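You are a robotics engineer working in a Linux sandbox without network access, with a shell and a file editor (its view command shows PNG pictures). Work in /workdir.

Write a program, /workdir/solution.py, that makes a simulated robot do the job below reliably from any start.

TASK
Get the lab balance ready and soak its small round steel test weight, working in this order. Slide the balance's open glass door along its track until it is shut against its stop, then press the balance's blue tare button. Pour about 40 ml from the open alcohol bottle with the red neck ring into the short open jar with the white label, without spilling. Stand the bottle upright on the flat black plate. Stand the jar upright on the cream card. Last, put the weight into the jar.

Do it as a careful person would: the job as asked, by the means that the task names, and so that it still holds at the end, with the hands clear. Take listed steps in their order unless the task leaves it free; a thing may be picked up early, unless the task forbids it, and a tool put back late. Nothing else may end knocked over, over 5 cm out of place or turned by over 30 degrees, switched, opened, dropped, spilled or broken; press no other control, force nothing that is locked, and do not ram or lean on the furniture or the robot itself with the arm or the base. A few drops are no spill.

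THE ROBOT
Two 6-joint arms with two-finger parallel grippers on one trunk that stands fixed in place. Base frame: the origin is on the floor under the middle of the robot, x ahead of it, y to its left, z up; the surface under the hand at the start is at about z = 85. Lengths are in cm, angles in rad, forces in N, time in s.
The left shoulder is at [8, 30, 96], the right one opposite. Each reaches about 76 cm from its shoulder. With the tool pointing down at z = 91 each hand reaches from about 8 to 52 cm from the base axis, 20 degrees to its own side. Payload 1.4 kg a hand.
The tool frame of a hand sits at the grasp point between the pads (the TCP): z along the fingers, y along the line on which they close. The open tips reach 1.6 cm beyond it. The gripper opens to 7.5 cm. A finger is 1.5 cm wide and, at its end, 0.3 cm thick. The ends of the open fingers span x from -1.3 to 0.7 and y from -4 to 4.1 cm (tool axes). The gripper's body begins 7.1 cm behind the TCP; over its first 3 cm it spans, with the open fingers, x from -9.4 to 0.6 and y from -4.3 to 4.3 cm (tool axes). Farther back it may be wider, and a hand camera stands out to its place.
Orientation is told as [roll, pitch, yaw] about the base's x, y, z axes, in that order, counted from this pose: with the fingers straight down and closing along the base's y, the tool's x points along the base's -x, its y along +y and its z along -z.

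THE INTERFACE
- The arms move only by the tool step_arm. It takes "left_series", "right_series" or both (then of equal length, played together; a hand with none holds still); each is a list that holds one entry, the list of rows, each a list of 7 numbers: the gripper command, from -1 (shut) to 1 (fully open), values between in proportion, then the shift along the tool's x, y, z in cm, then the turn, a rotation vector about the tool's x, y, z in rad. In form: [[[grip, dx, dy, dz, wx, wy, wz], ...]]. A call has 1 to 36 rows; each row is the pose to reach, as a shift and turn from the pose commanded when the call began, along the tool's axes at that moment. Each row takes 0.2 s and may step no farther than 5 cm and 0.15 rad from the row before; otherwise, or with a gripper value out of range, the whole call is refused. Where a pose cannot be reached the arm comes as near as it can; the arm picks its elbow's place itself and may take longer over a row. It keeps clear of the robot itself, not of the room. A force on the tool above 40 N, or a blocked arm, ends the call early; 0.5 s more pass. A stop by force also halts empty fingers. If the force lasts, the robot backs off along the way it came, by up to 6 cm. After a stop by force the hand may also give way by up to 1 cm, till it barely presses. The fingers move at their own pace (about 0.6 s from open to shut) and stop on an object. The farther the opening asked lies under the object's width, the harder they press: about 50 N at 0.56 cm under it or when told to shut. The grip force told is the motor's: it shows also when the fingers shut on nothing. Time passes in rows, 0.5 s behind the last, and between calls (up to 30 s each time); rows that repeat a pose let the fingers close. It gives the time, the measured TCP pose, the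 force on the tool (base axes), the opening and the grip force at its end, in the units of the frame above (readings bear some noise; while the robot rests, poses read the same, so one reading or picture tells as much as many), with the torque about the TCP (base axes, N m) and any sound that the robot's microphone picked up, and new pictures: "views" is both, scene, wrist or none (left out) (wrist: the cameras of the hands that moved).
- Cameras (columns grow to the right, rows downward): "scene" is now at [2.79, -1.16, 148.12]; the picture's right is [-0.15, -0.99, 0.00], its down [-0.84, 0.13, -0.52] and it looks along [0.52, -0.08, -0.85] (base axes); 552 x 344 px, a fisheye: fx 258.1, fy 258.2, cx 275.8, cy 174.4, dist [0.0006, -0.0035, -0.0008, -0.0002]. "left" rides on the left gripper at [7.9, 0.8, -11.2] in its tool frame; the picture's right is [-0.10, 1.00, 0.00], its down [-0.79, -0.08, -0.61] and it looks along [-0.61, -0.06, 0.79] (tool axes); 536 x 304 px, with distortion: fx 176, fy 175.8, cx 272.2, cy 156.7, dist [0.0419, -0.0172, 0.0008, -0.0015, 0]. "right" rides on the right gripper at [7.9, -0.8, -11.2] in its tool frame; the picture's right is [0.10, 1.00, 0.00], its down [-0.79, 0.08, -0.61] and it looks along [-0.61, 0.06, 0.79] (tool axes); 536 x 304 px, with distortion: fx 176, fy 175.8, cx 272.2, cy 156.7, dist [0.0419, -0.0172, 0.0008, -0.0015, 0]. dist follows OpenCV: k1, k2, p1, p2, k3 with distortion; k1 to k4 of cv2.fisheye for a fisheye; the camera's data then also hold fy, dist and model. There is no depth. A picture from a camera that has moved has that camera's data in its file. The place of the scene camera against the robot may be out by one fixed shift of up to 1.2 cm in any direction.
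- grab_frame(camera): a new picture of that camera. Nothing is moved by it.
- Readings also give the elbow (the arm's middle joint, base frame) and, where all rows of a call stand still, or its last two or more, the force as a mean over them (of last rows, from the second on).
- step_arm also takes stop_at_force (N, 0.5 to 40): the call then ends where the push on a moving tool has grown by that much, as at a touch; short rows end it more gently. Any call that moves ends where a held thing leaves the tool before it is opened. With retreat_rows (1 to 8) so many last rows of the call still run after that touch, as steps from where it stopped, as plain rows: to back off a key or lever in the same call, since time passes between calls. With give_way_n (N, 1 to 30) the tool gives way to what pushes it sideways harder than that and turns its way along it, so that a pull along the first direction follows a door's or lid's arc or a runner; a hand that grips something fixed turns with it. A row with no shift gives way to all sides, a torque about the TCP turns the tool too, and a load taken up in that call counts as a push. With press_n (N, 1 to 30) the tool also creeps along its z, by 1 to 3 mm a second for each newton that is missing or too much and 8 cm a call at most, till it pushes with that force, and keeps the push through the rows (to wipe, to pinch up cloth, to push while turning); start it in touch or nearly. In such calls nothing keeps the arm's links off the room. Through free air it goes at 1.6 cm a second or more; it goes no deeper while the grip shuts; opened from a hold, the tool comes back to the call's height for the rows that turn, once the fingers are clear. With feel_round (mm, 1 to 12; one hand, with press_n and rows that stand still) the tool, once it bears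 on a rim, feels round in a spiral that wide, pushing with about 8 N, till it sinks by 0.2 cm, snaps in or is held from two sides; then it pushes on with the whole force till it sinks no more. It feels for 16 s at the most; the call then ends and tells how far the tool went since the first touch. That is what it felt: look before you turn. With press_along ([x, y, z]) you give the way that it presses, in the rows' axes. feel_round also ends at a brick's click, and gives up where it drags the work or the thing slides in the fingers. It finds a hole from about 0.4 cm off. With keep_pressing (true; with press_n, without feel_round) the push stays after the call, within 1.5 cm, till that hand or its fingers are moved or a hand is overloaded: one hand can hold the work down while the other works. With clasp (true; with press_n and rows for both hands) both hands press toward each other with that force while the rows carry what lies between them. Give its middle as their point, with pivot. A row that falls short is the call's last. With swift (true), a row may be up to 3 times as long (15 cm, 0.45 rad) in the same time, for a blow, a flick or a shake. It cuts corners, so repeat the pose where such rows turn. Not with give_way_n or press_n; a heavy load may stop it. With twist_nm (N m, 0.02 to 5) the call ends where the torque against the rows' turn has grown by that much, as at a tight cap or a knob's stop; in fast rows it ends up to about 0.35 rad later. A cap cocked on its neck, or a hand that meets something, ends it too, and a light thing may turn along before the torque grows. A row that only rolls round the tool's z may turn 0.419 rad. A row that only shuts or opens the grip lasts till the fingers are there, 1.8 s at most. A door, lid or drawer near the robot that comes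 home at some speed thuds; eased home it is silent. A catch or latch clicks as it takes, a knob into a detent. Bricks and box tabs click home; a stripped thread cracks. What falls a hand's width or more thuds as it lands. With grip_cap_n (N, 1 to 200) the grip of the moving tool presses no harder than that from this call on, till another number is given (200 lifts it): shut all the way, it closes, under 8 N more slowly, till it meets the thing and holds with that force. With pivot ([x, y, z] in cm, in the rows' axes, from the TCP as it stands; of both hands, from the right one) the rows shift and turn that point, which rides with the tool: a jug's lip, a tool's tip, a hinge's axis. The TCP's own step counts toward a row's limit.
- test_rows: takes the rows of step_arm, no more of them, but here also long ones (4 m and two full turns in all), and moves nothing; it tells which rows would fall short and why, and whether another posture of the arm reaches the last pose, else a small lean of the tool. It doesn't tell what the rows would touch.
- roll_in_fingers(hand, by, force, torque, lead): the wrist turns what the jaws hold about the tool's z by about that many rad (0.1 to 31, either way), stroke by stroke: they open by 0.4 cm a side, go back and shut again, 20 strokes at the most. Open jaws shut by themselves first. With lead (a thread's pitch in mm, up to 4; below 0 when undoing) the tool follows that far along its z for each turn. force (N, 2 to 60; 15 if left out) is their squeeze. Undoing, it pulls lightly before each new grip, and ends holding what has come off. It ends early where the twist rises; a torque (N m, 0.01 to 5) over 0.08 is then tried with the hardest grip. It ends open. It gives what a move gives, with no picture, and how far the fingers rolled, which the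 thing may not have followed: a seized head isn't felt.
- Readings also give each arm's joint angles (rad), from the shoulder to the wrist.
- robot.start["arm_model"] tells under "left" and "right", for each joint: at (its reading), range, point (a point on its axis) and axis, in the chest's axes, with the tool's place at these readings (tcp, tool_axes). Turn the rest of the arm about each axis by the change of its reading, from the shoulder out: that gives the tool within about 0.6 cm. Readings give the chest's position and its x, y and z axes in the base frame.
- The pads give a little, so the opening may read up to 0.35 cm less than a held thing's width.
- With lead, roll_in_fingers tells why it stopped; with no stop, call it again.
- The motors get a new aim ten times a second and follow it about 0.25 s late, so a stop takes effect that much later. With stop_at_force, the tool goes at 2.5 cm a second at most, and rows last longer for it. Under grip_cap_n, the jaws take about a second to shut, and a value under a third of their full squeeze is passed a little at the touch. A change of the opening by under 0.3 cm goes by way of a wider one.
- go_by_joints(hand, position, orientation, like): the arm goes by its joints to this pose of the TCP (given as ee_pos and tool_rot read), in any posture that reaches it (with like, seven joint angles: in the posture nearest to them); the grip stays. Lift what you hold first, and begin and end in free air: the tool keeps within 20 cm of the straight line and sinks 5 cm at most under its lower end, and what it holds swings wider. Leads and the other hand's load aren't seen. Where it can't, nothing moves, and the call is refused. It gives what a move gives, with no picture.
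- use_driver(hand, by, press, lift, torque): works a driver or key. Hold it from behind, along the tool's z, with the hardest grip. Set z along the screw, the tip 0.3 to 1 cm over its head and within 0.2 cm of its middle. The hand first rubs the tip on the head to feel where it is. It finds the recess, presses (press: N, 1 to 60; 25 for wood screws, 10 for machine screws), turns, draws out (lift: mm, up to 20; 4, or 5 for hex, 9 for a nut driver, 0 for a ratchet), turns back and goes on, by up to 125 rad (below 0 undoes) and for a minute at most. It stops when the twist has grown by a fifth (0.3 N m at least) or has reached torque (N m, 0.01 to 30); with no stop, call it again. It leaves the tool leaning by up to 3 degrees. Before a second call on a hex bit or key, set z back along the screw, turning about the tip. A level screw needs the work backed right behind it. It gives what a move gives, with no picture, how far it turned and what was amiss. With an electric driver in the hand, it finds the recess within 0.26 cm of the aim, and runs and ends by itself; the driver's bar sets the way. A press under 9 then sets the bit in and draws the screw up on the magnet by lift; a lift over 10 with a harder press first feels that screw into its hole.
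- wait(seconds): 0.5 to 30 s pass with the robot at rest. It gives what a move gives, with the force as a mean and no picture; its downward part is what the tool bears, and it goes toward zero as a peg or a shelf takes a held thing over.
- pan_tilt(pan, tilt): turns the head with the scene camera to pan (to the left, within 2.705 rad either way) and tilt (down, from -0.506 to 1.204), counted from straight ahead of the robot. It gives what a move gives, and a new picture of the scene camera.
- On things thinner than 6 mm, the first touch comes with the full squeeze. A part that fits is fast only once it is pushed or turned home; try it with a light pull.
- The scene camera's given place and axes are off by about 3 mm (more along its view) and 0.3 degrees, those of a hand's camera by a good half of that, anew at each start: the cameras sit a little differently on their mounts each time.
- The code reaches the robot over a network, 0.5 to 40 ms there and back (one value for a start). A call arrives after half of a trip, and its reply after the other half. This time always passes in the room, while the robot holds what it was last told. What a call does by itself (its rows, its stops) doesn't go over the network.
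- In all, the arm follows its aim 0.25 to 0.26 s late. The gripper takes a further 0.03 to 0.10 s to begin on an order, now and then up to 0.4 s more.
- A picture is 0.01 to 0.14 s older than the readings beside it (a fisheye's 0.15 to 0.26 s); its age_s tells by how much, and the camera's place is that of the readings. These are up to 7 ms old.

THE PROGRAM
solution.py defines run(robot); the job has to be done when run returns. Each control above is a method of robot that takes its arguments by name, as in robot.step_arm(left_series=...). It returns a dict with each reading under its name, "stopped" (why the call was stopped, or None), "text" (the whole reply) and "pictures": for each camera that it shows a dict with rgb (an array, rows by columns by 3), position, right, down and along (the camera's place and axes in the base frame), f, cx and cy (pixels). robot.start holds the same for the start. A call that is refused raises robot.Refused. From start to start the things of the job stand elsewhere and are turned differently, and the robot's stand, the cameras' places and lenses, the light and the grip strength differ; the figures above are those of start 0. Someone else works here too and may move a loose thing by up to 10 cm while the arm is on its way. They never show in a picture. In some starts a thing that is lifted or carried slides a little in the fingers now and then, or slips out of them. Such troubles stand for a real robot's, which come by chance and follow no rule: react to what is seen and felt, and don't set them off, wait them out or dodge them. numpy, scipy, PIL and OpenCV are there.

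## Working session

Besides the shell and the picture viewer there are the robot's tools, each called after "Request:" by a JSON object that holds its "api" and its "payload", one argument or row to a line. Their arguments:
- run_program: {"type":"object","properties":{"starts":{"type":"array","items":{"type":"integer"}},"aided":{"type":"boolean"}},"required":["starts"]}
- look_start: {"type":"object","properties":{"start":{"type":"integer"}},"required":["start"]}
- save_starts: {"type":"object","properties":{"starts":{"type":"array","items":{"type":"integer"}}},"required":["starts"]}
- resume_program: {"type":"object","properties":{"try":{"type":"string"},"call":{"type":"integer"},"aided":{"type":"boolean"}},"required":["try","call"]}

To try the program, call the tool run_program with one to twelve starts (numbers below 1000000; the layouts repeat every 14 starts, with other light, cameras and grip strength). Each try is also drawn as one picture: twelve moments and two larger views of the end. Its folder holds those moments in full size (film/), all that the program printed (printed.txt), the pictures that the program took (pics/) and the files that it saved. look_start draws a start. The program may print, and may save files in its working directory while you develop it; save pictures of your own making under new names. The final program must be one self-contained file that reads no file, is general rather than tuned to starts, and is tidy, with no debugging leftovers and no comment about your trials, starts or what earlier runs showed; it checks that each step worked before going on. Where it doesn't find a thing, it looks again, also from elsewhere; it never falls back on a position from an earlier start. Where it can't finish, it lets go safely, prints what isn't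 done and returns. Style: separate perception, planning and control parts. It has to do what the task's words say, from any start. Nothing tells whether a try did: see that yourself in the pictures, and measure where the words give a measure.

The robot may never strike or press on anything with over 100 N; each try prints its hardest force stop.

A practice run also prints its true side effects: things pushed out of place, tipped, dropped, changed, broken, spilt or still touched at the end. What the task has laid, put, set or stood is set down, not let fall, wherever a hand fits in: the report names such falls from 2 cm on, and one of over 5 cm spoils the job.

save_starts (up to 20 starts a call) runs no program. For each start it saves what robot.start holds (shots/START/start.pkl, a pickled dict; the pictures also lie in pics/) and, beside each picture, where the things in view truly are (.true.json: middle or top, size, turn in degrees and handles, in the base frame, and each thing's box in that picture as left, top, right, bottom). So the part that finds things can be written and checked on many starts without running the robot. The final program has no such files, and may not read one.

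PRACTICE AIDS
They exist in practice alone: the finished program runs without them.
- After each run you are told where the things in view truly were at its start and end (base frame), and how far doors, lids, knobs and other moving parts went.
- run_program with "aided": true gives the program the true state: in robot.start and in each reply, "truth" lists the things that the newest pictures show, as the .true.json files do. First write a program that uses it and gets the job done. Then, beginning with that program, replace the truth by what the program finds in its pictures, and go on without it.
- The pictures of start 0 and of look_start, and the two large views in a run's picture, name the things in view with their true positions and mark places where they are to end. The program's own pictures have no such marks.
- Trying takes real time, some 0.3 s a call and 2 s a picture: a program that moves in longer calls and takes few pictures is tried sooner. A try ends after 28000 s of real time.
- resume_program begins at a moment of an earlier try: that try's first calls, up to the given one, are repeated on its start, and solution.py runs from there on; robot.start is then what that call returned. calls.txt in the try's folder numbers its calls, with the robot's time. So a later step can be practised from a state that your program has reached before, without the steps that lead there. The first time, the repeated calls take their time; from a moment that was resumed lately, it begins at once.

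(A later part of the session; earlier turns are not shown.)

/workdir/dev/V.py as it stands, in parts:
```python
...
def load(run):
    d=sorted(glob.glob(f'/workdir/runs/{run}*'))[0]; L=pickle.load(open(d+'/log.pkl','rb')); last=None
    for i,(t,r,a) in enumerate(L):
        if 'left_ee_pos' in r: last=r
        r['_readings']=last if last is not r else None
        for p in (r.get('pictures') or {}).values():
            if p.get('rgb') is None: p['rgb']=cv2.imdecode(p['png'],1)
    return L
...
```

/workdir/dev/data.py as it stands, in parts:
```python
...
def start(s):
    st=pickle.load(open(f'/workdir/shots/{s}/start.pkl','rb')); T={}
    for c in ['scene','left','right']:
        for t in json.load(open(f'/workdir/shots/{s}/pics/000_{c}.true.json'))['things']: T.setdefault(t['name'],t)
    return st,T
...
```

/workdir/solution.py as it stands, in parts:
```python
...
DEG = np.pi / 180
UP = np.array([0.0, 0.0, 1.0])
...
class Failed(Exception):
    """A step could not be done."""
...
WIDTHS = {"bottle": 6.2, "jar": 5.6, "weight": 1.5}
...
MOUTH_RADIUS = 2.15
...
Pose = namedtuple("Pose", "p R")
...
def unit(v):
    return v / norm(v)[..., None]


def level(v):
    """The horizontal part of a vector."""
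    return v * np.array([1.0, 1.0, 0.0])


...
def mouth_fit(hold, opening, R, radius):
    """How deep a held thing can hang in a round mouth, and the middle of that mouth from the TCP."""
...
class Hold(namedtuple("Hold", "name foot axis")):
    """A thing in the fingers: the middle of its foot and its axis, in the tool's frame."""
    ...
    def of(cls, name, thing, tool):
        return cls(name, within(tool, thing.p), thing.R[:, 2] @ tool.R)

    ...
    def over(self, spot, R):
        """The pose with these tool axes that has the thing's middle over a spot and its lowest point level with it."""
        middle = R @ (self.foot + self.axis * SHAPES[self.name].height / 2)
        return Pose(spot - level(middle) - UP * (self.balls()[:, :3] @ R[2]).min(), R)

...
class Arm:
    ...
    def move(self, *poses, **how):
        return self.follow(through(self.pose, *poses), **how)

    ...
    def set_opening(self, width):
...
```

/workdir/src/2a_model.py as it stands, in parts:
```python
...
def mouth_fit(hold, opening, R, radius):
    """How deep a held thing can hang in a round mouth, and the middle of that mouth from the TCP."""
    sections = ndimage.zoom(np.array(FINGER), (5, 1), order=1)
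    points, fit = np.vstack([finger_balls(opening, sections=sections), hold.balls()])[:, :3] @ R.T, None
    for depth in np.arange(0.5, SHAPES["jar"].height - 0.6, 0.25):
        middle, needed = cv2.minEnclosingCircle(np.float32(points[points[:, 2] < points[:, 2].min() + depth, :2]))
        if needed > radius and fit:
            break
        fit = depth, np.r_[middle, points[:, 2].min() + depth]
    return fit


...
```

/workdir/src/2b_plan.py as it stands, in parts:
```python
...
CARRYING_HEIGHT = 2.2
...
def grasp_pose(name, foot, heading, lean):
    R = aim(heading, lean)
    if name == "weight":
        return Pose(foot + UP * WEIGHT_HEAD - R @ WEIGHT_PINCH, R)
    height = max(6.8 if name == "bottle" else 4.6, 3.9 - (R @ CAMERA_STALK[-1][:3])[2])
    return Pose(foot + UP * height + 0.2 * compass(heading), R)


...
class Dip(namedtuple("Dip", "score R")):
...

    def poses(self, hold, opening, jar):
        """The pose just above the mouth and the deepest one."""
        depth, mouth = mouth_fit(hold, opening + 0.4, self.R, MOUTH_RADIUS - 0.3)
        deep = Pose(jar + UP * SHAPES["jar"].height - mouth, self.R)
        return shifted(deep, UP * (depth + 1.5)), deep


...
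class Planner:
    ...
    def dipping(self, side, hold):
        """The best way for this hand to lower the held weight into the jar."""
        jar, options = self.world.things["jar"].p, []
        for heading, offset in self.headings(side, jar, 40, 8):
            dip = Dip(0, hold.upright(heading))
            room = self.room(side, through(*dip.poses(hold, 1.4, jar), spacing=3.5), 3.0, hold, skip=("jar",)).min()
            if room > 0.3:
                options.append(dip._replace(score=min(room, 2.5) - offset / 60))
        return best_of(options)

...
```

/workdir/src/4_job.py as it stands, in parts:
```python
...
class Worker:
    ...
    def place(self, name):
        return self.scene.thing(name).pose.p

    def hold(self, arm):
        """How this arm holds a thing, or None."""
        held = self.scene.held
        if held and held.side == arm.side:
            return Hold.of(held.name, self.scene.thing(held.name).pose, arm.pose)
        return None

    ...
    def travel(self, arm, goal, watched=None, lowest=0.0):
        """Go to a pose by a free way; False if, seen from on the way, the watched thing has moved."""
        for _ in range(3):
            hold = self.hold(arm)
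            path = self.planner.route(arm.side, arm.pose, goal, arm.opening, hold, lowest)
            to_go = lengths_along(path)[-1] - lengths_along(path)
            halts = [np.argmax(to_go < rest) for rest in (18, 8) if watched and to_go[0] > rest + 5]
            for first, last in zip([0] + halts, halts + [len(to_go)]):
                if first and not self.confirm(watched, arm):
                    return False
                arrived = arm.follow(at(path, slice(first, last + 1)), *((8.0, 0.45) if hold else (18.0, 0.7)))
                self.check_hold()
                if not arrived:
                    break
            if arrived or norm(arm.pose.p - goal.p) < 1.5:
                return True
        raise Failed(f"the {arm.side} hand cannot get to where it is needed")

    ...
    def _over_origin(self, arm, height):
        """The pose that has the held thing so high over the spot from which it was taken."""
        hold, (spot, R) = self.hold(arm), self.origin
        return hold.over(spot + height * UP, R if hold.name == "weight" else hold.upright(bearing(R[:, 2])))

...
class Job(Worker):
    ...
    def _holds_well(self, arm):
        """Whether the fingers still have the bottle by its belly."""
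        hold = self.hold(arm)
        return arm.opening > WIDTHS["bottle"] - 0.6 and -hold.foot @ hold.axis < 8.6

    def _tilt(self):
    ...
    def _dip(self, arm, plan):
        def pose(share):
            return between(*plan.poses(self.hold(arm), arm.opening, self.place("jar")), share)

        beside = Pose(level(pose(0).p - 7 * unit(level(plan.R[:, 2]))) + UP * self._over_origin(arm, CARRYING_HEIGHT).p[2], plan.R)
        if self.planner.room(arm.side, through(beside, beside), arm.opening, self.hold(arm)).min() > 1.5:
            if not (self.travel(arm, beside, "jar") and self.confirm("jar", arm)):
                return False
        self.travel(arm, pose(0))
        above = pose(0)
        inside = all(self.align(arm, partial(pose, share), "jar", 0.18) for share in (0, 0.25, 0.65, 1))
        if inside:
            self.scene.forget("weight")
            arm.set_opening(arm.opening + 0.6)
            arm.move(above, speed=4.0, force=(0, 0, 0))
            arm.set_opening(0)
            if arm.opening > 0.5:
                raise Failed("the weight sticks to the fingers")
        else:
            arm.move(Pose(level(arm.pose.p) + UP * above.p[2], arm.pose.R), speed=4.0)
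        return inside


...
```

```bash
cd /workdir && cat src/1f_scene.py src/3_control.py
```

```text
def spreads(turn, shift):
    return np.r_[np.full(3, turn * DEG), np.full(3, shift)]


def adjusted(belief, frame, name):
    """A frame moved by a small unknown turn and shift along its own axes."""
    change, (p, R) = belief[name], frame.pose
    return Frame(joined(frame.pose, Pose(change[3:], rot(change[:3]))),
                 frame.effects + [(name, np.vstack([turns(p, R.T), slides(R.T)]))])


class TrueArm:
    """Where an arm truly is: its readings, with what the belief holds of their errors."""

    OFFSETS = np.array([0.4, 0.35, 0.15, 2.3, 1.9, 2.4]) * DEG
    SAG = np.array([0, 0.95, 1.4, 1.5, 8.5, 0]) * 1e-2 * DEG
    HAND_MIDDLE = np.array([-3.0, 0.0, -12.0])
    DRIFT = spreads(0.12, 0.12)

    def __init__(self, belief, side, kinematics, reading):
        self.belief, self.side, self.kinematics = belief, side, kinematics
        self.reading, self.opening = reading, OPEN
        belief.reset((side, "base"), 0, spreads(0.55, 1.0))
        belief.reset((side, "offsets"), 0, self.OFFSETS)
        belief.reset((side, "drift"), 0, self.DRIFT)
        belief.reset((side, "mount"), 0, spreads(0.17, 0.17))
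        # The readings are calibrated to give the tool's place, though not its turn, in the first posture.
        tool = self.tool()
        gains = belief.motions(tool.effects, tool.pose.p)[3:]
        belief.learn(gains, np.eye(3) / 0.5 ** 2, (reading.p - tool.pose.p) / 0.5 ** 2, 0)

    def note(self, reading, opening):
        """Take in new readings; the farther the arm has moved, the less is known of their error."""
        keep = np.exp(-norm(self.kinematics.joints(reading) - self.kinematics.joints(self.reading)) / 0.3)
        self.belief.loosen((self.side, "drift"), self.DRIFT * np.sqrt(1 - keep ** 2), keep)
        self.reading, self.opening = reading, opening

    def tool(self, reading=None):
        """The frame of the tool when the readings give this pose."""
        reading, kinematics = reading or self.reading, self.kinematics
        joints = kinematics.joints(reading)
        plain, points, axes = kinematics.forward(joints)
        sag = self.SAG * (np.cross(axes, carried(plain, self.HAND_MIDDLE) - points) @ -UP)
        bent, points, axes = kinematics.forward(joints + sag + self.belief[self.side, "offsets"])
        base = adjusted(self.belief, Frame(Pose(kinematics.base, np.eye(3)), []), (self.side, "base"))
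        pose = joined(base.pose, shifted(joined(bent, relative(plain, reading)), -kinematics.base))
        frame = Frame(pose, base.effects + [((self.side, "offsets"), turns(points, axes))])
        return adjusted(self.belief, frame, (self.side, "drift"))

    def reading_for(self, pose):
        """What the readings give when the tool truly has this pose."""
        reading = pose
        for _ in range(3):
            reading = joined(reading, relative(self.tool(reading).pose, pose))
        return reading

    def camera(self, view):
        tool = self.tool()
        frame = Frame(joined(tool.pose, relative(self.reading, view.pose)), tool.effects)
        return adjusted(self.belief, frame, (self.side, "mount"))

    def bodies(self):
        pose = self.tool().pose
        return [(hand_body(self.opening), pose), (forearm_body(self.kinematics.posture(pose)[1]), STANDING)]


STANDING = Pose(np.zeros(3), np.eye(3))
LYING = Pose(np.array([-1.5, 0.0, SHAPES["weight"].radius]), rot([0, np.pi / 2, 0]))
Held = namedtuple("Held", "side name pose")


class Look:
    """One picture, from the camera named source; seen tells of each thing whether it was in its place."""

    def __init__(self, source, picture):
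        self.source, self.view = source, View(picture)
        self.edges, self.seen = Edges(self.view), {}


class Scene:
    """Estimates from the pictures where the things, the hands and the cameras truly are."""

    def __init__(self, kinematics, readings):
        self.belief = Belief()
        self.belief.reset("head", 0, spreads(0.35, 0.6))
        self.arms = {side: TrueArm(self.belief, side, kinematics[side], readings[side]) for side in SIDES}
        self.rests = {}
        self.held = self.bench = self.clutter = None

    def resting(self):
        """The names of the known things that are in no hand."""
        return [name for name in self.rests if not (self.held and name == self.held.name)]

    def camera(self, look):
        if look.source in SIDES:
            return self.arms[look.source].camera(look.view)
        return adjusted(self.belief, Frame(look.view.pose, []), "head")

    def thing(self, name):
        if self.held and name == self.held.name:
            tool = adjusted(self.belief, self.arms[self.held.side].tool(), "held")
            return Frame(joined(tool.pose, self.held.pose), tool.effects)
        owner = "balance" if name in ("button", "knob") else name
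        x, y, yaw = self.belief[owner]
        pose = Pose(np.array([x, y, BENCH]), rot(UP * yaw))
        effects = [(owner, np.vstack([slides(np.eye(3)[:2]), turns(pose.p, UP[None])]))]
        if name == "knob":
            pose = shifted(pose, -self.belief["gap"] * pose.R[:, 0])
            effects.append(("gap", slides(-pose.R.T[:1])))
        return Frame(joined(pose, self.rests[owner]), effects)

    def expect(self, name, place, spread, rest=STANDING):
        """Believe a thing to be at place (x, y, yaw), resting on the bench in this way."""
        self.belief.reset(name, place, (spread, spread, 5 * DEG))
        self.rests[name] = rest

    def expect_gap(self, gap, spread):
        """Believe the door to stand open by so much."""
        self.belief.reset("gap", gap, [spread])

    def take(self, side, name):
        """The thing is now between the pads, which have centred it."""
        tool, thing = self.arms[side].tool().pose, relative(self.arms[side].tool().pose, self.thing(name).pose)
        square = swing(thing.R[:, 2], unit(thing.R[:, 2] * (1, 0, 1)))
        self.held = Held(side, name, Pose(square @ thing.p * (1, 0, 1), square @ thing.R))
        self.belief.reset("held", 0, (0.4 * DEG, 0.6 * DEG, 0.4 * DEG, 0.1, 0.05, 0.1))

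    def release(self, spread, rest=STANDING):
        """The held thing is now on the bench, about below where it was held."""
        name, pose = self.held.name, self.thing(self.held.name).pose
        self.held = None
        self.expect(name, (*pose.p[:2], 0), spread, rest)

    def forget(self, name):
        """The thing is no longer in a hand or on the bench."""
        self.held = None if self.held and self.held.name == name else self.held
        self.rests.pop(name, None)

    def _solids(self, but):
        """The arms and the things that can hide another."""
        names = {"balance", "bottle", "jar", "weight"} & set(self.rests) - {but}
        return ([(BODIES[name], self.thing(name).pose) for name in names]
                + [body for arm in self.arms.values() for body in arm.bodies()])

    def _orient(self, look):
        """Learn the camera's turn from upright lines and from those along the bench and the balance."""
        camera, ends = self.camera(look), look.edges.segments()
        far = camera.pose.p + 150 * look.view.sights(ends.mean(1)) @ camera.pose.R.T
        others = [(BODIES[name], self.thing(name).pose) for name in FLATS if name in self.rests]
        for body, pose in self._solids("balance") + others:
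            free = ~body.covers(within(pose, camera.pose.p), within(pose, far), 0.5)
            ends, far = ends[free], far[free]
        if len(ends) >= 8:
            gains = np.vstack([self.belief.gains(camera.effects)[:3], self.belief.gains([("room", [[1.0]])]),
                               self.belief.gains([("balance", UP[:, None])])])
            doubt = np.eye(5) * (0.15 * DEG) ** 2
            directions = [self.belief["room"][0], self.belief["balance"][2]]
            evidence = fit_directions(ends, directions, self.belief.about(gains) + doubt, look.view, camera.pose)
            self.belief.learn(gains, *evidence, doubt)

    def _match(self, look, name, loose=0):
        """Fit a thing near its believed place, loosened by these spreads; also gives a way to learn from it."""
        camera = self.camera(look)
        if name == "fingers":
            arm = self.arms[look.source]
            thing, body = arm.tool(), fingertips_body(arm.opening)
        else:
            thing, body = self.thing(name), BODIES[name]
        solids = self._solids("balance" if name in ("button", "knob") else name)

        def hidden(points):
            if name == "fingers":
                return within(thing.pose, points)[:, 2] < -1.3
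            return np.any([solid.covers(within(pose, camera.pose.p), within(pose, points), 0.15)
                           for solid, pose in solids], 0)

        fit = OutlineFit(look.edges, camera.pose, body, thing.pose, hidden)
        gains = self.belief.motions(thing.effects, fit.middle) - self.belief.motions(camera.effects, fit.middle)
        doubt = np.diag(spreads(0.1 + body.error / body.size / DEG, body.error + 0.3 / fit.scale) ** 2)
        match = fit.match(self.belief.about(gains) + doubt + np.diag(np.zeros(6) + np.square(loose)))
        if name in SHAPES:
            # The edges of glass and of bright steel tell little of a thing's size, and so of its range.
            doubt[3:, 3:] += 0.025 ** 2 * np.outer(fit.middle - camera.pose.p, fit.middle - camera.pose.p)
        return match, lambda: self.belief.learn(gains, match.information, match.pull, doubt)

    def _sight(self, look, name):
        """Whether a thing is in its place (None if too little of it would show), learning from it if so."""
        match, learn = self._match(look, name)
        seen = match.quality > LEAST_QUALITY[name]
        if seen and match.shown > 0.25:
            learn()
            return True
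        return False if match.shown > 0.55 else None

    def _sight_held(self, look):
        """Like _sight, for the held thing, which may have slid in the fingers."""
        name, tool = self.held.name, self.arms[self.held.side].tool().pose
        before, body = self.thing(name).pose, BODIES[name]
        firm, learn = self._match(look, name)
        downward = np.r_[spreads(4, 0.1)[:5], 0.4 + 0.25 * body.size]
        for slide, margin in ((downward, 0.07), (spreads(7, 0.7), 0.15)):
            loose = self._match(look, name, slide)[0] if firm.quality < 0.92 - margin else firm
            if loose.quality > max(firm.quality + margin, LEAST_QUALITY[name]) and (
                    norm(carried(loose.pose, body.middle) - carried(before, body.middle)) > 0.25
                    or norm(loose.pose.R[:, 2] - before.R[:, 2]) > 0.25 / body.size):
                self.held = self.held._replace(pose=relative(tool, loose.pose))
                self.belief.reset("held", 0, spreads(2, 0.2))
                firm, learn = self._match(look, name)
        if firm.quality > LEAST_QUALITY[name]:
            learn()
        return firm.quality > LEAST_QUALITY[name]

    def observe(self, look):
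        """Learn from all that a picture shows of the things that are known."""
        holds = self.held and self.held.side == look.source
        if look.source in SIDES and not holds and self.arms[look.source].opening > 2.5:
            self._sight(look, "fingers")
        if holds:
            look.seen[self.held.name] = self._sight_held(look)
        self._orient(look)
        eye, balance = self.camera(look).pose.p, self.thing("balance").pose
        names = sorted(self.resting(), key=lambda name: norm(self.thing(name).pose.p - eye) + 99 * (name == "beaker"))
        if unit(within(balance, eye) - Balance.BUTTON) @ Balance.PANEL_NORMAL > 0.35:
            names.append("button")
        if within(balance, eye)[1] > Balance.KNOB_SHUT[1]:
            names.append("knob")
        for name in names:
            if name in self.rests:
                self.belief.loosen(name, (0.02, 0.02, 0.03 * DEG))
            look.seen[name] = self._sight(look, name)

    def calibrate(self, look):
        """Observe with a hand's camera whose error is little known, but only if the things then fit."""
        belief = self.belief.copy()
        self.observe(look)
        seen = [answer for name, answer in look.seen.items() if answer is not None and name != "beaker"]
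        good = sum(seen) >= max(2, 0.7 * len(seen))
        if not good:
            self.belief.restore(belief)
        return good

    def _materials(self, look, but):
        """The picture's colour classes, with the known things and all beside the bench counted as clear."""
        camera, view = self.camera(look).pose, look.view
        classes, known = colour_classes(view, camera), np.zeros(view.rgb.shape[:2], np.uint8)
        flats = [(BODIES[name], self.thing(name).pose) for name in FLATS if name in self.rests and name != but]
        for body, pose in self._solids(but) + flats:
            for part in body.parts:
                seen = within(camera, carried(pose, part.corners))
                if (seen[:, 2] > 1).any():
                    pixels = view.pixels(seen[seen[:, 2] > 1]).clip(-999, 999)
                    cv2.fillConvexPoly(known, cv2.convexHull(np.int32(pixels.round())), 1)
        known = cv2.dilate(known, np.ones((3, 3), np.uint8))
        rays = view.sights(np.moveaxis(np.indices(view.size), 0, -1)).swapaxes(0, 1) @ camera.R.T
        spots = camera.p + rays * ((BENCH - camera.p[2]) / np.minimum(rays[..., 2:], -0.01))
        beside = np.zeros_like(known) if self.bench is None else ~self.bench.holds(spots)
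        explained = np.float32(known | beside)
        for material in ("white", "grey", "steel", "glint"):
            classes[material] *= 1 - 0.5 * explained
        return dict(classes, clear=np.maximum(classes["mat"], 0.8 * explained))

    def find(self, look, name, around=None, radius=14.0, elsewhere=False):
        """Search a picture for a thing: all over the bench, round a point, or there but not at it."""
        camera, template = self.camera(look).pose, TEMPLATES[name]
        feet = (bench_grid(np.array([35.0, 0, 0]), 80, template.step) if around is None
                else bench_grid(around, radius, template.step))
        feet = feet[self.bench.holds(feet, 2.5)]
        for other in set(self.rests) & {"balance", "bottle", "jar", "beaker"} - {name} if name in SHAPES else ():
            local = within(self.thing(other).pose, feet + 4 * UP)
            feet = feet[~np.any([part.holds(local, SHAPES[name].radius - 0.8) for part in BODIES[other].parts], 0)]
        candidates = likely_places(look.view, camera, self._materials(look, name), template, feet)
        belief, rests, options = self.belief.copy(), dict(self.rests), []
        postures = [(STANDING, yaw * DEG) for yaw in (range(-12, 13, 3) if template.span else [0])]
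        if name == "weight" and look.source in SIDES:
            postures += [(LYING, yaw * DEG) for yaw in range(0, 360, 20)]
        for (place, score), (rest, yaw) in product(candidates, postures):
            if score > template.least - 0.2 * (look.source in SIDES) and not (
                    elsewhere and norm(place[:2] - around[:2]) < 2.5):
                self.expect(name, place + (0, 0, yaw), 0.4 * template.step + 0.3, rest)
                match = self._match(look, name)[0]
                if match.quality > LEAST_QUALITY[name] and match.shown > 0.4:
                    options.append((score + match.quality, place + (0, 0, yaw), rest))
        if not options:
            self.belief.restore(belief)
            self.rests = rests
            return False
        _, place, rest = max(options, key=lambda option: option[0])
        self.expect(name, place, 0.4 * template.step + 0.3, rest)
        learn = self._match(look, name)[1]
        self.belief.loosen(name, (4, 4, 10 * DEG))
        learn()
        look.seen[name] = True
        return True

    def find_moved(self, look):
        """Search an observed picture for the loose things that were not in their places."""
        for name in self.resting():
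            if name != "balance" and look.seen[name] is False:
                self.find(look, name, self.thing(name).pose.p)
        if "beaker" not in self.rests:
            self.find(look, "beaker")

    def survey(self, look):
        """Find in a picture of the head's camera what is not known yet."""
        camera = self.camera(look).pose
        corners = mat_corners(look.view, camera, colour_classes(look.view, camera))
        self.bench = Convex(corners if self.bench is None else np.vstack([corners, self.bench.corners]))
        for name in TEMPLATES:
            if name not in self.rests:
                self.find(look, name)
        if "room" not in self.belief and "balance" in self.rests:
            self.belief.reset("room", main_direction(look.edges, camera), [1.5 * DEG])
            self.expect_gap(0.7 * Balance.TRACK, 3.0)
        if "balance" in self.rests:
            self.observe(look)
            camera = self.camera(look).pose
            self.clutter = Clutter(look.view, camera, self._materials(look, None), self.bench)
# ======================================================================================
# Control
# ======================================================================================

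class Link:
    """The robot's calls, with the newest readings kept and the clicks that were heard counted."""

    def __init__(self, robot):
        self.robot, self.readings, self.clicks = robot, robot.start, 0

    def call(self, tool, **arguments):
        try:
            reply = getattr(self.robot, tool)(**arguments)
        except self.robot.Refused as refusal:
            raise Failed(f"the robot refused {tool}: {refusal}")
        if "left_ee_pos" in reply:
            self.readings = reply
        self.clicks += "click" in reply["text"]
        return reply

    def pose(self, side):
        R = Rotation.from_euler("xyz", self.readings[side + "_tool_rot"]).as_matrix() @ FINGERS_DOWN
        return Pose(np.array(self.readings[side + "_ee_pos"], float), R)


def paced(path, speed, spin, extra=0.0):
    """Split a path, counted extra cm longer, into calls of poses 0.2 s apart that start and end gently."""
    turns = rotvec(path.R[1:] @ np.swapaxes(path.R[:-1], 1, 2))
    rows = np.maximum((norm(np.diff(path.p, axis=0)) + extra / len(turns)) / speed, norm(turns) / spin) / 0.2
    rows = np.r_[0, np.cumsum(rows + 1e-6)]
    ends = np.linspace(0, rows[-1], int(rows[-1] / 27) + 2)
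    for low, high in zip(ends, ends[1:]):
        count = int(np.ceil(high - low)) + 2
        pace = np.r_[np.minimum(np.minimum(np.arange(count) + 1, count - np.arange(count)), 3), 0]
        index = np.interp(low + (high - low) * np.cumsum(pace) / pace.sum(), rows, np.arange(len(rows)))
        whole = np.minimum(index.astype(int), len(turns) - 1)
        part = (index - whole)[:, None]
        yield Pose(path.p[whole] + part * (path.p[whole + 1] - path.p[whole]),
                   rot(part * turns[whole]) @ path.R[whole])


class Arm:
    """Moves one arm to true poses. Its joints are springs with friction, so the commands lead them."""

    STIFFNESS = np.array([8000, 8000, 8000, 1000, 1000, 1000.0])
    PLAY = np.array([0.24, 0.2, 0.3, 0.42, 0.34, 0.27]) * DEG
    MOST_TRIM = np.array([0.7, 1.2, 1.2, 2.0, 1.0, 1.0]) * DEG

    def __init__(self, link, true):
        self.link, self.true, self.side, self.kinematics = link, true, true.side, true.kinematics
        self.command, self.grip, self.force = true.reading, 1.0, np.zeros(3)

    @property
    def pose(self):
        return self.true.tool().pose

    @property
    def opening(self):
        return self.true.opening

    def _lead(self, q, force):
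        """By how much the joints' commands must lead for the tool to exert this force."""
        tool, points, axes = self.kinematics.forward(q)
        return np.cross(axes, tool.p - points) @ force / self.STIFFNESS

    def _play(self, q):
        """By how much the commands must lead for the joints to move; the shoulder's friction grows with its load."""
        reach = norm(level(carried(self.kinematics.forward(q)[0], TrueArm.HAND_MIDDLE) - self.kinematics.base))
        return self.PLAY + np.eye(6)[1] * 0.019 * DEG * max(reach - self.kinematics.shoulder[0] - 22, 0)

    def _led(self, reading, lead):
        """The command that is ahead of a reading by these joint angles."""
        q = self.kinematics.joints(reading)
        led = np.clip(q + lead, *(self.kinematics.limits.T + [[0.02], [-0.02]]))
        plain, ahead = self.kinematics.forward(q)[0], self.kinematics.forward(led)[0]
        return Pose(reading.p + ahead.p - plain.p, ahead.R @ plain.R.T @ reading.R)

    def _trim(self):
        """How far the joints' commands are ahead of their readings, beyond what the force needs."""
        q = self.kinematics.joints(self.true.reading)
        return self.kinematics.joints(self.command) - q - self._lead(q, self.force)

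    def _send(self, poses):
        """Play commanded poses; False if the robot ended the call early."""
        steps = through(self.command, *poses, spacing=4.8, turn=0.145)
        for first in range(1, len(steps.p), 36):
            part, (p, R) = at(steps, slice(first, first + 36)), self.command
            rows = np.c_[np.full(len(part.p), self.grip), (part.p - p) @ R, rotvec(R.T @ part.R)]
            reply = self.link.call("step_arm", **{self.side + "_series": [rows.tolist()]})
            ended = reply["stopped"] or "out of reach" in reply["text"]
            if ended:
                self.link.call("wait", seconds=0.6)
            self.true.note(self.link.pose(self.side), self.link.readings[self.side + "_opening"])
            if ended:
                self.command, self.force = self.true.reading, np.zeros(3)
                return False
            self.command = at(part, -1)
        return True

    def follow(self, path, speed=15.0, spin=0.6, force=None, fresh=False):
        """Move along a path, the tool's push changing to force on the way. fresh forgets the trim."""
        force = self.force if force is None else np.array(force, float)
        for poses in paced(path, speed, spin, norm(force - self.force) / 1.5):
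            q, trim = self.kinematics.joints(self.true.reading), self._trim()
            most = self._play(q)
            play = np.clip(trim, -most, most)
            trim = np.clip(0 if fresh else 0.8 * (trim - play), -self.MOST_TRIM, self.MOST_TRIM)
            commands = []
            for p, R, push in zip(poses.p, poses.R, np.linspace(self.force, force, len(poses.p) + 1)[1:]):
                reading = self.true.reading_for(Pose(p, R))
                goal = self.kinematics.joints(reading)
                most = self._play(goal)
                play, q = np.clip(play + 6 * (goal - q), -most, most), goal
                commands.append(self._led(reading, play + trim + self._lead(q, push)))
            self.force = force
            if not self._send(commands):
                return False
        return True

    def move(self, *poses, **how):
        return self.follow(through(self.pose, *poses), **how)

    def settle(self, goal, tolerance=0.15, tries=4):
        """In free air, correct until the tool is at goal; gives the distance that is left."""
        for _ in range(tries):
            if norm(self.pose.p - goal.p) < tolerance and norm(rotvec(self.pose.R @ goal.R.T)) < tolerance * 4 * DEG:
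                break
            self.move(goal, speed=5.0, spin=0.3)
        return norm(self.pose.p - goal.p)

    def set_opening(self, width):
        grip = float(np.clip(2 * width / OPEN - 1, -1, 1))
        if grip > self.grip and norm(rotvec(self.command.R @ self.true.reading.R.T)) > 2 * DEG:
            # A strained arm would spring when the fingers open.
            self.force = np.zeros(3)
            self._send([self.true.reading] * 3)
        if grip != self.grip:
            self.grip = grip
            self._send([self.command] * 4)
```

```bash
cd /workdir && cat build.sh dev/logwrap.py dev/lg.sh dev/V.py; ls; ls tries 2>/dev/null | tail -20
```

```text
#!/bin/bash
# build.sh [dev [extra.py]] : concatenates src into solution.py
cd /workdir; cat $(ls src/*.py | sort) > solution.py
if [ "$1" = dev ]; then [ -n "$2" ] && cat "$2" >> solution.py; cat dev/logwrap.py >> solution.py; fi
python3 -c "import solution" && wc -l solution.py; rm -rf __pycache__


# ---- dev logging
import pickle as _pickle, traceback as _tb, time as _time, sys as _sys
LOG, TXT, _Q, _JOB = [], [], {}, []
np.set_printoptions(precision=2, suppress=True, linewidth=250)
_NAMES = {'bottle': 'alcohol bottle', 'jar': 'nozzle tip jar', 'beaker': 'lab beaker', 'weight': 'test weight', 'plate': 'black shim plate', 'card': 'lot card'}
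def _tag():
    f, names = _sys._getframe(1), []
    while f:
        if isinstance(f.f_locals.get('self'), Worker) and not f.f_code.co_name.startswith('<') and f.f_code.co_name not in ('picture', 'look', '_w'):
            names.append(f.f_code.co_name + ':%d' % f.f_lineno * (len(names) < 9 and f.f_code.co_name in ('_push_door', '_press_button', '_grip', 'set_down', '_pour_out', '_dip', 'stand')))
        f = f.f_back
    return '/'.join(names[::-1])
def say(*a):
    TXT.append('%3d ' % (len(LOG) - 1) + ' '.join(str(np.round(x, 2)) if isinstance(x, (np.ndarray, float)) else str(x) for x in a))
def _pack(reply):
    r = dict(reply)
    r['pictures'] = {k: dict(p, rgb=None, png=cv2.imencode('.png', p['rgb'])[1]) for k, p in (reply.get('pictures') or {}).items()}
    return r
_call = Link.call
def _logged(self, tool, **arguments):
    reply = _call(self, tool, **arguments)
    LOG.append((_tag(), _pack(reply), {'tool': tool, 'args': arguments}))
    extra = [l for l in reply.get('text', '').split('\n') if l and not l.startswith(('left', 'right', 'time', 'chest', 'head pan', 'truth', 'taken', 'stops so far'))]
    if extra or reply.get('stopped'):
        say('!!', LOG[-1][0], reply.get('stopped'), [e[:200] for e in extra]); 'click' in TXT[-1] or print(TXT[-1][:200])
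    return reply
Link.call = _logged
_match = Scene._match
def _m(self, look, name, loose=0):
    r = _match(self, look, name, loose); _Q[name] = (r[0].quality, r[0].shown); return r
Scene._match = _m
EVENTS, _DEPTH = [], [0]
_init = Look.__init__
def _i(self, source, picture):
    _init(self, source, picture); self.index = len(LOG) - 1
Look.__init__ = _i
def _record(cls, name):
    old = getattr(cls, name)
    def _w(self, *a, **k):
        if not _DEPTH[0]:
            EVENTS.append((len(LOG) - 1, getattr(self, 'side', None), name, [('look', x.index) if isinstance(x, Look) else ('pose', tuple(x)) if isinstance(x, Pose) else ('', x) for x in a], k))
        _DEPTH[0] += 1
        try: return old(self, *a, **k)
        finally: _DEPTH[0] -= 1
    setattr(cls, name, _w)
_record(TrueArm, 'note')
for _n in ('survey', 'observe', 'calibrate', 'find', 'find_moved', 'take', 'release', 'expect_gap', 'forget'): _record(Scene, _n)
_observe = Scene.observe
def _o(self, look):
    _Q.clear(); i = look.index; reply = LOG[i][1]
    before = {k: a.tool().pose for k, a in self.arms.items()}
    _observe(self, look)
    reply['est'] = dict(camera=tuple(self.camera(look).pose), things={n: tuple(self.thing(n).pose) for n in list(self.rests) + ['knob', 'button']},
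                        tools={k: tuple(a.tool().pose) for k, a in self.arms.items()}, seen=dict(look.seen), belief=self.belief.copy(), held=self.held and (self.held.side, self.held.name, tuple(self.held.pose)),
                        rests={n: tuple(p) for n, p in self.rests.items()}, opening={k: a.opening for k, a in self.arms.items()})
    s = ' '.join('%s%s%02d' % (n[:3], {True: '+', False: '!', None: '?'}[look.seen.get(n, True)], q * 100) for n, (q, sh) in _Q.items() if sh > 0.15)
    if look.source in SIDES:
        a, b = self.arms[look.source].tool().pose, before[look.source]
        s += ' | d %.2f %.1f' % (norm(a.p - b.p), norm(rotvec(a.R @ b.R.T)) / DEG)
    T = {t['name']: t for t in reply.get('truth', [])}
    if self.held:
        pose = self.thing(self.held.name).pose; t = T.get(_NAMES[self.held.name])
        s += ' | tilt %.1f z %.2f' % (np.arccos(min(pose.R[2, 2], 1)) / DEG, pose.p[2] - BENCH)
        if t: s += ' true %s err %s' % (t['tilt'], carried(pose, UP * SHAPES[self.held.name].height / 2) - t['centre'])
    if T:
        s += ' | ' + ' '.join('%s%s' % (n[:3], (self.thing(n).pose.p[:2] - T[_NAMES[n]]['centre'][:2]).round(1)) for n in self.resting() if look.seen.get(n) and _NAMES.get(n) in T and n != 'beaker')
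    if 'door' in LOG[i][0]: s += ' gap %.2f %s' % (self.belief['gap'][0], T.get('lab balance side door', {}).get('now', ''))
    if 'tare' in LOG[i][0]: s += ' button %s' % T.get('lab balance tare button', {}).get('now', '')
    say(LOG[i][0], look.source[0].upper(), s)
Scene.observe = _o
_find = Scene.find
def _f(self, look, name, *a, **k):
    old = self.thing(name).pose.p if name in self.rests else None
    r = _find(self, look, name, *a, **k)
    if name != 'beaker' or r: say('  find', name, look.source, r, old, self.thing(name).pose.p if r else '', self.rests[name].p[2] if r else '', np.array(_Q.get(name, 0)))
    if r and old is not None and norm(old - self.thing(name).pose.p) > 1.5: print(TXT[-1])
    return r
Scene.find = _f
def _wrap(cls, name, show):
    old = getattr(cls, name)
    def _w(self, *a, **k):
        r = old(self, *a, **k); show(self, r, *a); return r
    setattr(cls, name, _w)
_wrap(Worker, 'align', lambda s, r, arm, goal, *a: say('  align', r, arm.pose.p - goal().p, rotvec(arm.pose.R @ goal().R.T) / DEG))
_wrap(Worker, 'recover', lambda *a: print('recovered'))
_wrap(Planner, 'take', lambda s, g, name, *a: g and say('  TAKE', name, g.side, g.score, 'head', bearing(g.pose.R[:, 2]) / DEG, 'lean', np.arccos(-g.pose.R[2, 2]) / DEG))
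_wrap(Planner, 'door', lambda s, g: g and say('  DOOR', g.side, g.score, (bearing(g.R[:, 2]) - s.world.balance.yaw) / DEG + 90, np.arccos(-g.R[2, 2]) / DEG))
_wrap(Planner, 'button', lambda s, g: g and say('  BUTTON', g.side, g.score, bearing(g.R[:, 2]) / DEG, np.arccos(-g.R[2, 2]) / DEG, np.arcsin(g.R[2, 1]) / DEG))
_wrap(Job, '_pour_out', lambda s, r, arm, g: (say('  POUR', r, g.score, g.heading / DEG, bearing(g.way) / DEG, g.lift, 'tilt', s._tilt() / DEG), print(TXT[-1])))
_wrap(Job, '_push_door', lambda s, r, *a: (say('  door', r), r or print(TXT[-1])))
_wrap(Job, '_press_button', lambda s, r, *a: (say('  press', r), r or print(TXT[-1])))
_run = run
def run(robot):
    LOG.clear(); TXT.clear(); EVENTS.clear(); LOG.append(('start', _pack(robot.start), None)); t = _time.process_time()
    try:
        _run(robot)
    except Exception:
        print(_tb.format_exc()[-1200:])
    finally:
        print('calls', len(LOG) - 1, 'pics', sum(len(r['pictures']) for _, r, _ in LOG), 'cpu %.0f' % (_time.process_time() - t))
        LOG[0][1]['events'] = EVENTS; _pickle.dump(LOG, open('log.pkl', 'wb')); open('log.txt', 'w').write('\n'.join(TXT) + '\n')
#!/bin/bash
# lg.sh RUN from to [width]
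awk -v a=$2 -v b=$3 '$1>=a && $1<=b' /workdir/runs/$1*/log.txt | sed 's/holding\///; s/confirm/c/; s/align/a/; s/shut_door\///; s/tare\///' | grep -v "stops so far: [0-9]*'\]" | cut -c1-${4:-200}
# V.py RUN ncols scale name|- idx...   overlays of the logged estimates (name: crop round that thing)
from g1 import *
def load(run):
    d=sorted(glob.glob(f'/workdir/runs/{run}*'))[0]; L=pickle.load(open(d+'/log.pkl','rb')); last=None
    for i,(t,r,a) in enumerate(L):
        if 'left_ee_pos' in r: last=r
        r['_readings']=last if last is not r else None
        for p in (r.get('pictures') or {}).values():
            if p.get('rgb') is None: p['rgb']=cv2.imdecode(p['png'],1)
    return L
def draw(L,i,sc,name,w=420,h=460,marks=True):
    t,r,a=L[i]; k,p=list(r['pictures'].items())[0]; v=View(p); im=big(v,sc); e=r.get('est')
    if e:
        cam=Pose(*e['camera'])
        for n,q in e['things'].items():
            if marks: overlay(im,v,cam,BODIES[n],Pose(*q),sc,{True:(0,255,0),False:(0,0,255),None:(0,200,255)}[e['seen'].get(n)])
    if name!='-' and e: im=cut(im,v,v.pixels(within(cam,carried(Pose(*e['things'][name]),BODIES[name].middle))),sc,w,h)
    elif k!='scene': im=np.ascontiguousarray(im[::-1,::-1])
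    cv2.putText(im,'%d %s'%(i,t[-40:]),(4,14),0,.45,(0,255,255),1,cv2.LINE_AA); return im
if __name__=='__main__':
    L=load(sys.argv[1]); sc=float(sys.argv[3])
    grid([draw(L,abs(int(i)),sc,sys.argv[4],marks=int(i)>0) for i in sys.argv[5:]],int(sys.argv[2]))
build.sh
dev
pics
runs
shots
solution.py
src
start0
tab.py
```

```bash
cd /workdir && python3 - <<'E'
import re
def sub(f,a,b):
    s=open(f).read(); assert s.count(a)==1,(f,a,s.count(a)); open(f,'w').write(s.replace(a,b))
sub('src/2b_plan.py','''    def poses(self, hold, opening, jar):
        """The pose just above the mouth and the deepest one."""
        depth, mouth = mouth_fit(hold, opening + 0.4, self.R, MOUTH_RADIUS - 0.3)
''','''    def poses(self, hold, jar):
        """The pose just above the mouth, and the deepest one at which the fingers can still let go."""
        depth, mouth = mouth_fit(hold, WIDTHS["weight"] + 0.3, self.R, MOUTH_RADIUS - 0.5)
''')
sub('src/2b_plan.py','dip.poses(hold, 1.4, jar)','dip.poses(hold, jar)')
sub('src/4_job.py','plan.poses(self.hold(arm), arm.opening, self.place("jar"))','plan.poses(self.hold(arm), self.place("jar"))')
sub('src/4_job.py','''        beside = Pose(level(pose(0).p - 7 * unit(level(plan.R[:, 2]))) + UP * self._over_origin(arm, CARRYING_HEIGHT).p[2], plan.R)
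''','''        beside = self.hold(arm).over(self.place("jar") - 7 * unit(level(plan.R[:, 2])) + CARRYING_HEIGHT * UP, plan.R)
''')
sub('src/4_job.py','''            arm.set_opening(arm.opening + 0.6)
            arm.move(above, speed=4.0, force=(0, 0, 0))
            arm.set_opening(0)
            if arm.opening > 0.5:
                raise Failed("the weight sticks to the fingers")
''','''            for wider in (0.4, 0.7, 1.0):
                arm.set_opening(WIDTHS["weight"] + wider)
                arm.set_opening(0)
                if arm.opening < self.EMPTY:
                    break
            else:
                raise Failed("the weight sticks to the fingers")
            arm.move(above, speed=4.0, force=(0, 0, 0))
''')
sub('src/4_job.py','''        hold = self.hold(arm)
        return arm.opening > WIDTHS["bottle"] - 0.6 and -hold.foot @ hold.axis < 8.6
''','''        return arm.opening > WIDTHS["bottle"] - 0.6
''')
E
./build.sh dev; python3 - <<'E'
import sys; sys.path.insert(0,'/workdir')
from solution import *
for lean in (22,30,38,44,50,56):
    pose=grasp_pose('weight',np.array([40,0,85.]),0,lean*DEG); h=Hold.of('weight',Pose(np.array([40,0,85.]),np.eye(3)),pose)
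    print(lean,[mouth_fit(h,1.8,pose.R,MOUTH_RADIUS-m)[0] for m in (0.3,0.4,0.5)])
E
cat dev/dp.py; python3 -c "
import pickle,glob
s=pickle.load(open('/workdir/shots/0/start.pkl','rb'));print(s['arm_model']['left']['range'])"; ls runs | tail -30
```

```text
2225 solution.py
22 [np.float64(4.75), np.float64(4.5), np.float64(4.0)]
30 [np.float64(4.75), np.float64(4.25), np.float64(4.0)]
38 [np.float64(4.5), np.float64(4.0), np.float64(4.0)]
44 [np.float64(4.25), np.float64(4.0), np.float64(3.75)]
50 [np.float64(4.0), np.float64(3.75), np.float64(3.75)]
56 [np.float64(3.75), np.float64(3.75), np.float64(3.5)]
from rp import *
for run in sys.argv[1:]:
    L=load(run); print(run)
    for i,(t,r,a) in enumerate(L):
        if '_dip' in t or (i>len(L)-4):
            T={x['name']:x for x in r.get('truth',[])}; side=[s for s in SIDES if s+'_series' in a['args']]
            j,w=T.get(NAMES['jar']),T.get(NAMES['weight'])
            if side: s=side[0]; print(i,t[-16:],r[s+'_ee_pos'],r[s+'_tool_rot'],r[s+'_opening'])
            elif j: print(i,'   jar',j['centre'],j['tilt'],'w',w and w['centre'],w and w['tilt'])
[[-2.58309, 3.01942], [-1.53589, 2.05949], [0.0, 0.0], [0.03491, 3.05433], [-1.53589, 1.53589], [0.03491, 3.10669], [-2.05949, 2.05949]]
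006_start0
007_start12
008_start0
009_start1
009_start11
009_start12
009_start13
009_start2
009_start3
009_start4
009_start5
009_start6
009_start7
009_start8
009_start9
010_start0
011_start1
011_start12
011_start13
011_start2
011_start4
011_start8
012_start0
012_start1
013_start11
013_start3
013_start5
013_start6
013_start7
013_start9
```

```bash
cd /workdir && sed -i 's/np.arange(0.5, SHAPES\["jar"\].height - 0.6, 0.25)/np.arange(0.5, SHAPES["jar"].height - 0.6, 0.125)/' src/2a_model.py && sed -i 's/MOUTH_RADIUS - 0.5)/MOUTH_RADIUS - 0.45)/' src/2b_plan.py && ./build.sh dev && python3 - <<'E'
import sys,time; sys.path.insert(0,'/workdir')
from solution import *
for lean in (22,30,38,44,50,56):
    pose=grasp_pose('weight',np.array([40,0,85.]),0,lean*DEG); h=Hold.of('weight',Pose(np.array([40,0,85.]),np.eye(3)),pose)
    t=time.time();print(lean,[float(mouth_fit(h,1.8,pose.R,MOUTH_RADIUS-m)[0]) for m in (0.3,0.45)],time.time()-t)
E
cat src/1e_colours.py
```

```text
2225 solution.py
22 [4.75, 4.25] 0.004803180694580078
30 [4.75, 4.25] 0.0042417049407958984
38 [4.5, 4.125] 0.003944873809814453
44 [4.375, 4.0] 0.003834247589111328
50 [4.0, 3.875] 0.0036232471466064453
56 [3.75, 3.625] 0.003481149673461914


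def ramp(x, low, high):
    return np.clip((x - low) / (high - low), 0, 1)


def bench_grid(middle, radius, step):
    offsets = np.arange(-radius, radius + step / 2, step)
    grid = np.stack(np.meshgrid(offsets, offsets, [0.0], indexing="ij"), -1).reshape(-1, 3)
    return level(middle) + UP * BENCH + grid[norm(grid) <= radius]


def colour_classes(view, camera):
    """How much each pixel looks like each material, judged against the bench's blue mat."""
    logs = np.log(np.float32(view.rgb) + 6)
    pixels = view.pixels(within(camera, bench_grid(np.array([52.0, 0, 0]), 45, 1.0)))
    seen = sample(logs, pixels[view.shows(pixels)] if view.shows(pixels).sum() > 50 else pixels)
    seen = seen[seen.mean(1) >= np.percentile(seen.mean(1), 30)]
    blueness = seen[:, 2] - seen[:, 0]
    mat = np.median(seen[blueness >= np.percentile(blueness, 65)], 0)
    for _ in range(3):
        mat = np.average(seen, 0, np.exp(-(norm(seen - mat) / 0.15) ** 2) + 1e-9)
    red, green, blue = np.moveaxis(np.float32(logs - mat), 2, 0)
    light, warmth, tint = (red + green + blue) / 3, red - blue, green - (red + blue) / 2
    plain = ramp(abs(tint + 0.02), 0.14, 0.08)
    grey = ramp(warmth, 0.08, 0.22) * plain
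    return {"mat": ramp(abs(warmth), 0.2, 0.08) * plain * ramp(light, -0.6, -0.35) * ramp(light, 0.35, 0.2),
            "cream": ramp(warmth, 0.38, 0.47) * ramp(light, 0.1, 0.35) * plain,
            "dark": ramp(light, -0.6, -0.95),
            "grey": grey,
            "white": grey * ramp(light, -0.25, 0.05) * ramp(warmth, 0.55, 0.45),
            "steel": grey * ramp(light, 0.35, 0.15),
            "red": cv2.dilate(ramp(tint, -0.08, -0.2) * ramp(warmth, 0.3, 0.5), np.ones((2, 2), np.uint8)),
            "glint": ramp(norm(logs - cv2.medianBlur(logs, 5)), 0.04, 0.25)}


def round_about(radius, heights):
    """Points before and beside a round thing whose x axis faces the camera."""
    front = circle(radius, 0, 12)
    return np.vstack([front[front[:, 0] > 0.1], lattice([0], (-radius, radius), heights)])


def flat_template(name, material, least):
    x, y = np.array(FLATS[name][:2]) / 2
    inside = lattice(np.linspace(0.8 - x, x - 0.8, 5), np.linspace(0.8 - y, y - 0.8, 4), [0])
    outside = np.vstack([lattice(np.linspace(-x, x, 5), (-y - 1, y + 1), [0]),
                         lattice((-x - 1, x + 1), np.linspace(-y, y, 4), [0])])
    return Template(1.5, 180, least, [(material, 0.7, inside), (material, -0.6, outside), ("clear", 0.3, outside)])


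# A search pattern: its step in cm, the turns to try in degrees (0: it faces the camera), the least
# score of a find, and (material, weight, points) for what the picture should show.
Template = namedtuple("Template", "step span least marks")
TEMPLATES = {
    "balance": Template(2.0, 360, 0.75, [
        ("white", 0.3, lattice(np.linspace(-14, 14, 8), (-8, 0, 8), [3])),
        ("white", 0.25, lattice([-14], (-8, 0, 8), (12, 20, 28))),
        ("white", 0.15, np.vstack([lattice([6], (-10.2, 10.2), (14, 18, 22, 26, 30))])),
        ("white", -0.2, np.vstack([circle(2.5, 10.1, 6) + (-2.6, 0, 0), lattice([-14], (-6, 6), [36])])),
        ("mat", 0.3, np.vstack([lattice(np.linspace(-14, 16, 7), [13], [0]), lattice([19.5], (-6, 0, 6, 11), [0])]))]),
    "card": flat_template("card", "cream", 0.65),
    "plate": flat_template("plate", "dark", 0.8),
    "bottle": Template(0.8, 0, 0.75, [
        ("red", 0.6, circle(1.85, 11, 12)), ("red", -0.3, lattice([0], [0], (7, 11))),
        ("grey", 0.35, lattice([0], (-2, 0, 2), (0.5, 2.5, 4.5, 6.5))), ("clear", 0.2, round_about(4.2, (0, 2, 4)))]),
    "jar": Template(0.8, 0, 0.85, [
        ("white", 0.35, circle(2.45, 7.35, 12)), ("grey", 0.4, lattice([0.8], (-2, 0, 2), (0, 1.5, 3))),
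        ("clear", 0.4, round_about(3.9, (0, 2, 4, 6))), ("red", -0.3, circle(1.85, 11, 12))]),
    "beaker": Template(0.8, 0, 0.6, [
        ("glint", 0.5, circle(3.7, 9.5, 16)), ("glint", 0.4, circle(3.2, 0.2, 12)),
        ("mat", 0.2, lattice([0], (-2, 0, 2), (5, 9.5))), ("clear", 0.2, round_about(4.8, (0, 3, 6)))]),
    "weight": Template(0.5, 0, 0.8, [
        ("steel", 0.6, lattice([0], (-0.6, 0, 0.6), (0.3, 1.2, 2.1))),
        ("clear", 0.5, np.vstack([round_about(2.5, (0, 2, 4)), [(-2, 0, 4.5)]])),
        ("steel", -0.4, np.vstack([round_about(2.5, (0, 2, 4)), [(-2, 0, 4.5)]]))]),
}


def template_scores(view, camera, classes, template, places):
    """How well a template fits at each place (x, y, yaw)."""
    feet = np.c_[places[:, :2], np.full(len(places), BENCH)]
    yaws = places[:, 2] if template.span else np.arctan2(*(camera.p - feet).T[1::-1])
    frames = np.float32(camera.R.T @ rot(yaws[:, None] * UP))
    origins, scores = np.float32(within(camera, feet)), 0
    for material, weight, points in template.marks:
        pixels = view.pixels(origins[:, None] + np.float32(points) @ np.swapaxes(frames, 1, 2))
        scores = scores + weight * (sample(classes[material], pixels) * view.shows(pixels)).mean(1)
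    return scores


def likely_places(view, camera, classes, template, feet, count=6):
    """The few places (x, y, yaw) near these feet where a template fits best, with their scores."""
    feet = feet[view.shows(view.pixels(within(camera, feet)), 0)]
    if not len(feet):
        return []
    places = np.vstack([np.c_[feet[:, :2], np.full(len(feet), yaw * DEG)] for yaw in range(0, template.span or 1, 12)])
    scores = np.concatenate([template_scores(view, camera, classes, template, part)
                             for part in np.array_split(places, len(places) // 20000 + 1)])
    nearby = lattice(*[np.linspace(-1, 1, 7)] * 2, np.linspace(-1, 1, 7) if template.span else [0])
    found = []
    for _ in range(count):
        best = places[scores.argmax()]
        close = best + nearby * (template.step, template.step, 9 * DEG)
        fine = template_scores(view, camera, classes, template, close)
        found.append((close[fine.argmax()], fine.max()))
        scores[norm(places[:, :2] - best[:2]) < 3 * template.step + 1] = -1
    return found


def main_direction(edges, camera):
    """The level direction, within a quarter turn, that most straight edges have."""
    ends = edges.segments()
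    rays = edges.view.sights(ends) @ camera.R.T
    planes = unit(np.cross(rays[:, 0], rays[:, 1]))
    headings, tried = np.arctan2(planes[:, 1], planes[:, 0]), np.arange(0, 90, 0.25) * DEG
    weights = norm(ends[:, 0] - ends[:, 1]) * (abs(planes[:, 2]) > 0.15)
    return tried[(np.exp(-(wrap(4 * (headings - tried[:, None])) / (6 * DEG)) ** 2) @ weights).argmax()]


def mat_corners(view, camera, classes):
    """Points round the large stretches of mat that a picture shows."""
    cells = np.moveaxis(np.indices(Clutter.CELLS[:2] + (1,)), 0, -1)[:, :, 0] + Clutter.LOW
    pixels = view.pixels(within(camera, cells))
    mat = ndimage.binary_opening((sample(classes["mat"], pixels) > 0.5) & view.shows(pixels), iterations=2)
    labels = ndimage.label(mat)[0]
    sizes = np.bincount(labels[mat], minlength=1)
    points = cells[sizes[labels] >= 0.25 * sizes.max()]
    return np.vstack([points - 5 * UP, points + 5 * UP])


def mat_bearing(view):
    """The direction from the robot to the middle of the mat."""
    corners = mat_corners(view, view.pose, colour_classes(view, view.pose))
    return np.percentile(np.arctan2(corners[:, 1], corners[:, 0]), (2, 98)).mean()


class Clutter:
    """The room taken by whatever else stands on the mat: all that one picture cannot show to be free."""

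    LOW, CELLS = np.array([10.0, -100.0, BENCH]), (100, 200, 36)

    def __init__(self, view, camera, classes, bench):
        cells = np.moveaxis(np.indices(self.CELLS), 0, -1) + self.LOW
        pixels = view.pixels(within(camera, cells))
        taken = (sample(classes["mat"], pixels) < 0.2) & view.shows(pixels)
        taken[..., 0] &= (sample(classes["clear"], pixels[:, :, 0]) < 0.2) & bench.holds(cells[:, :, 0], -2)
        self.distances = ndimage.distance_transform_edt(~np.minimum.accumulate(taken, 2))

    def distance(self, points):
        return ndimage.map_coordinates(self.distances, np.moveaxis(points - self.LOW, -1, 0), order=1, cval=50.0)
```

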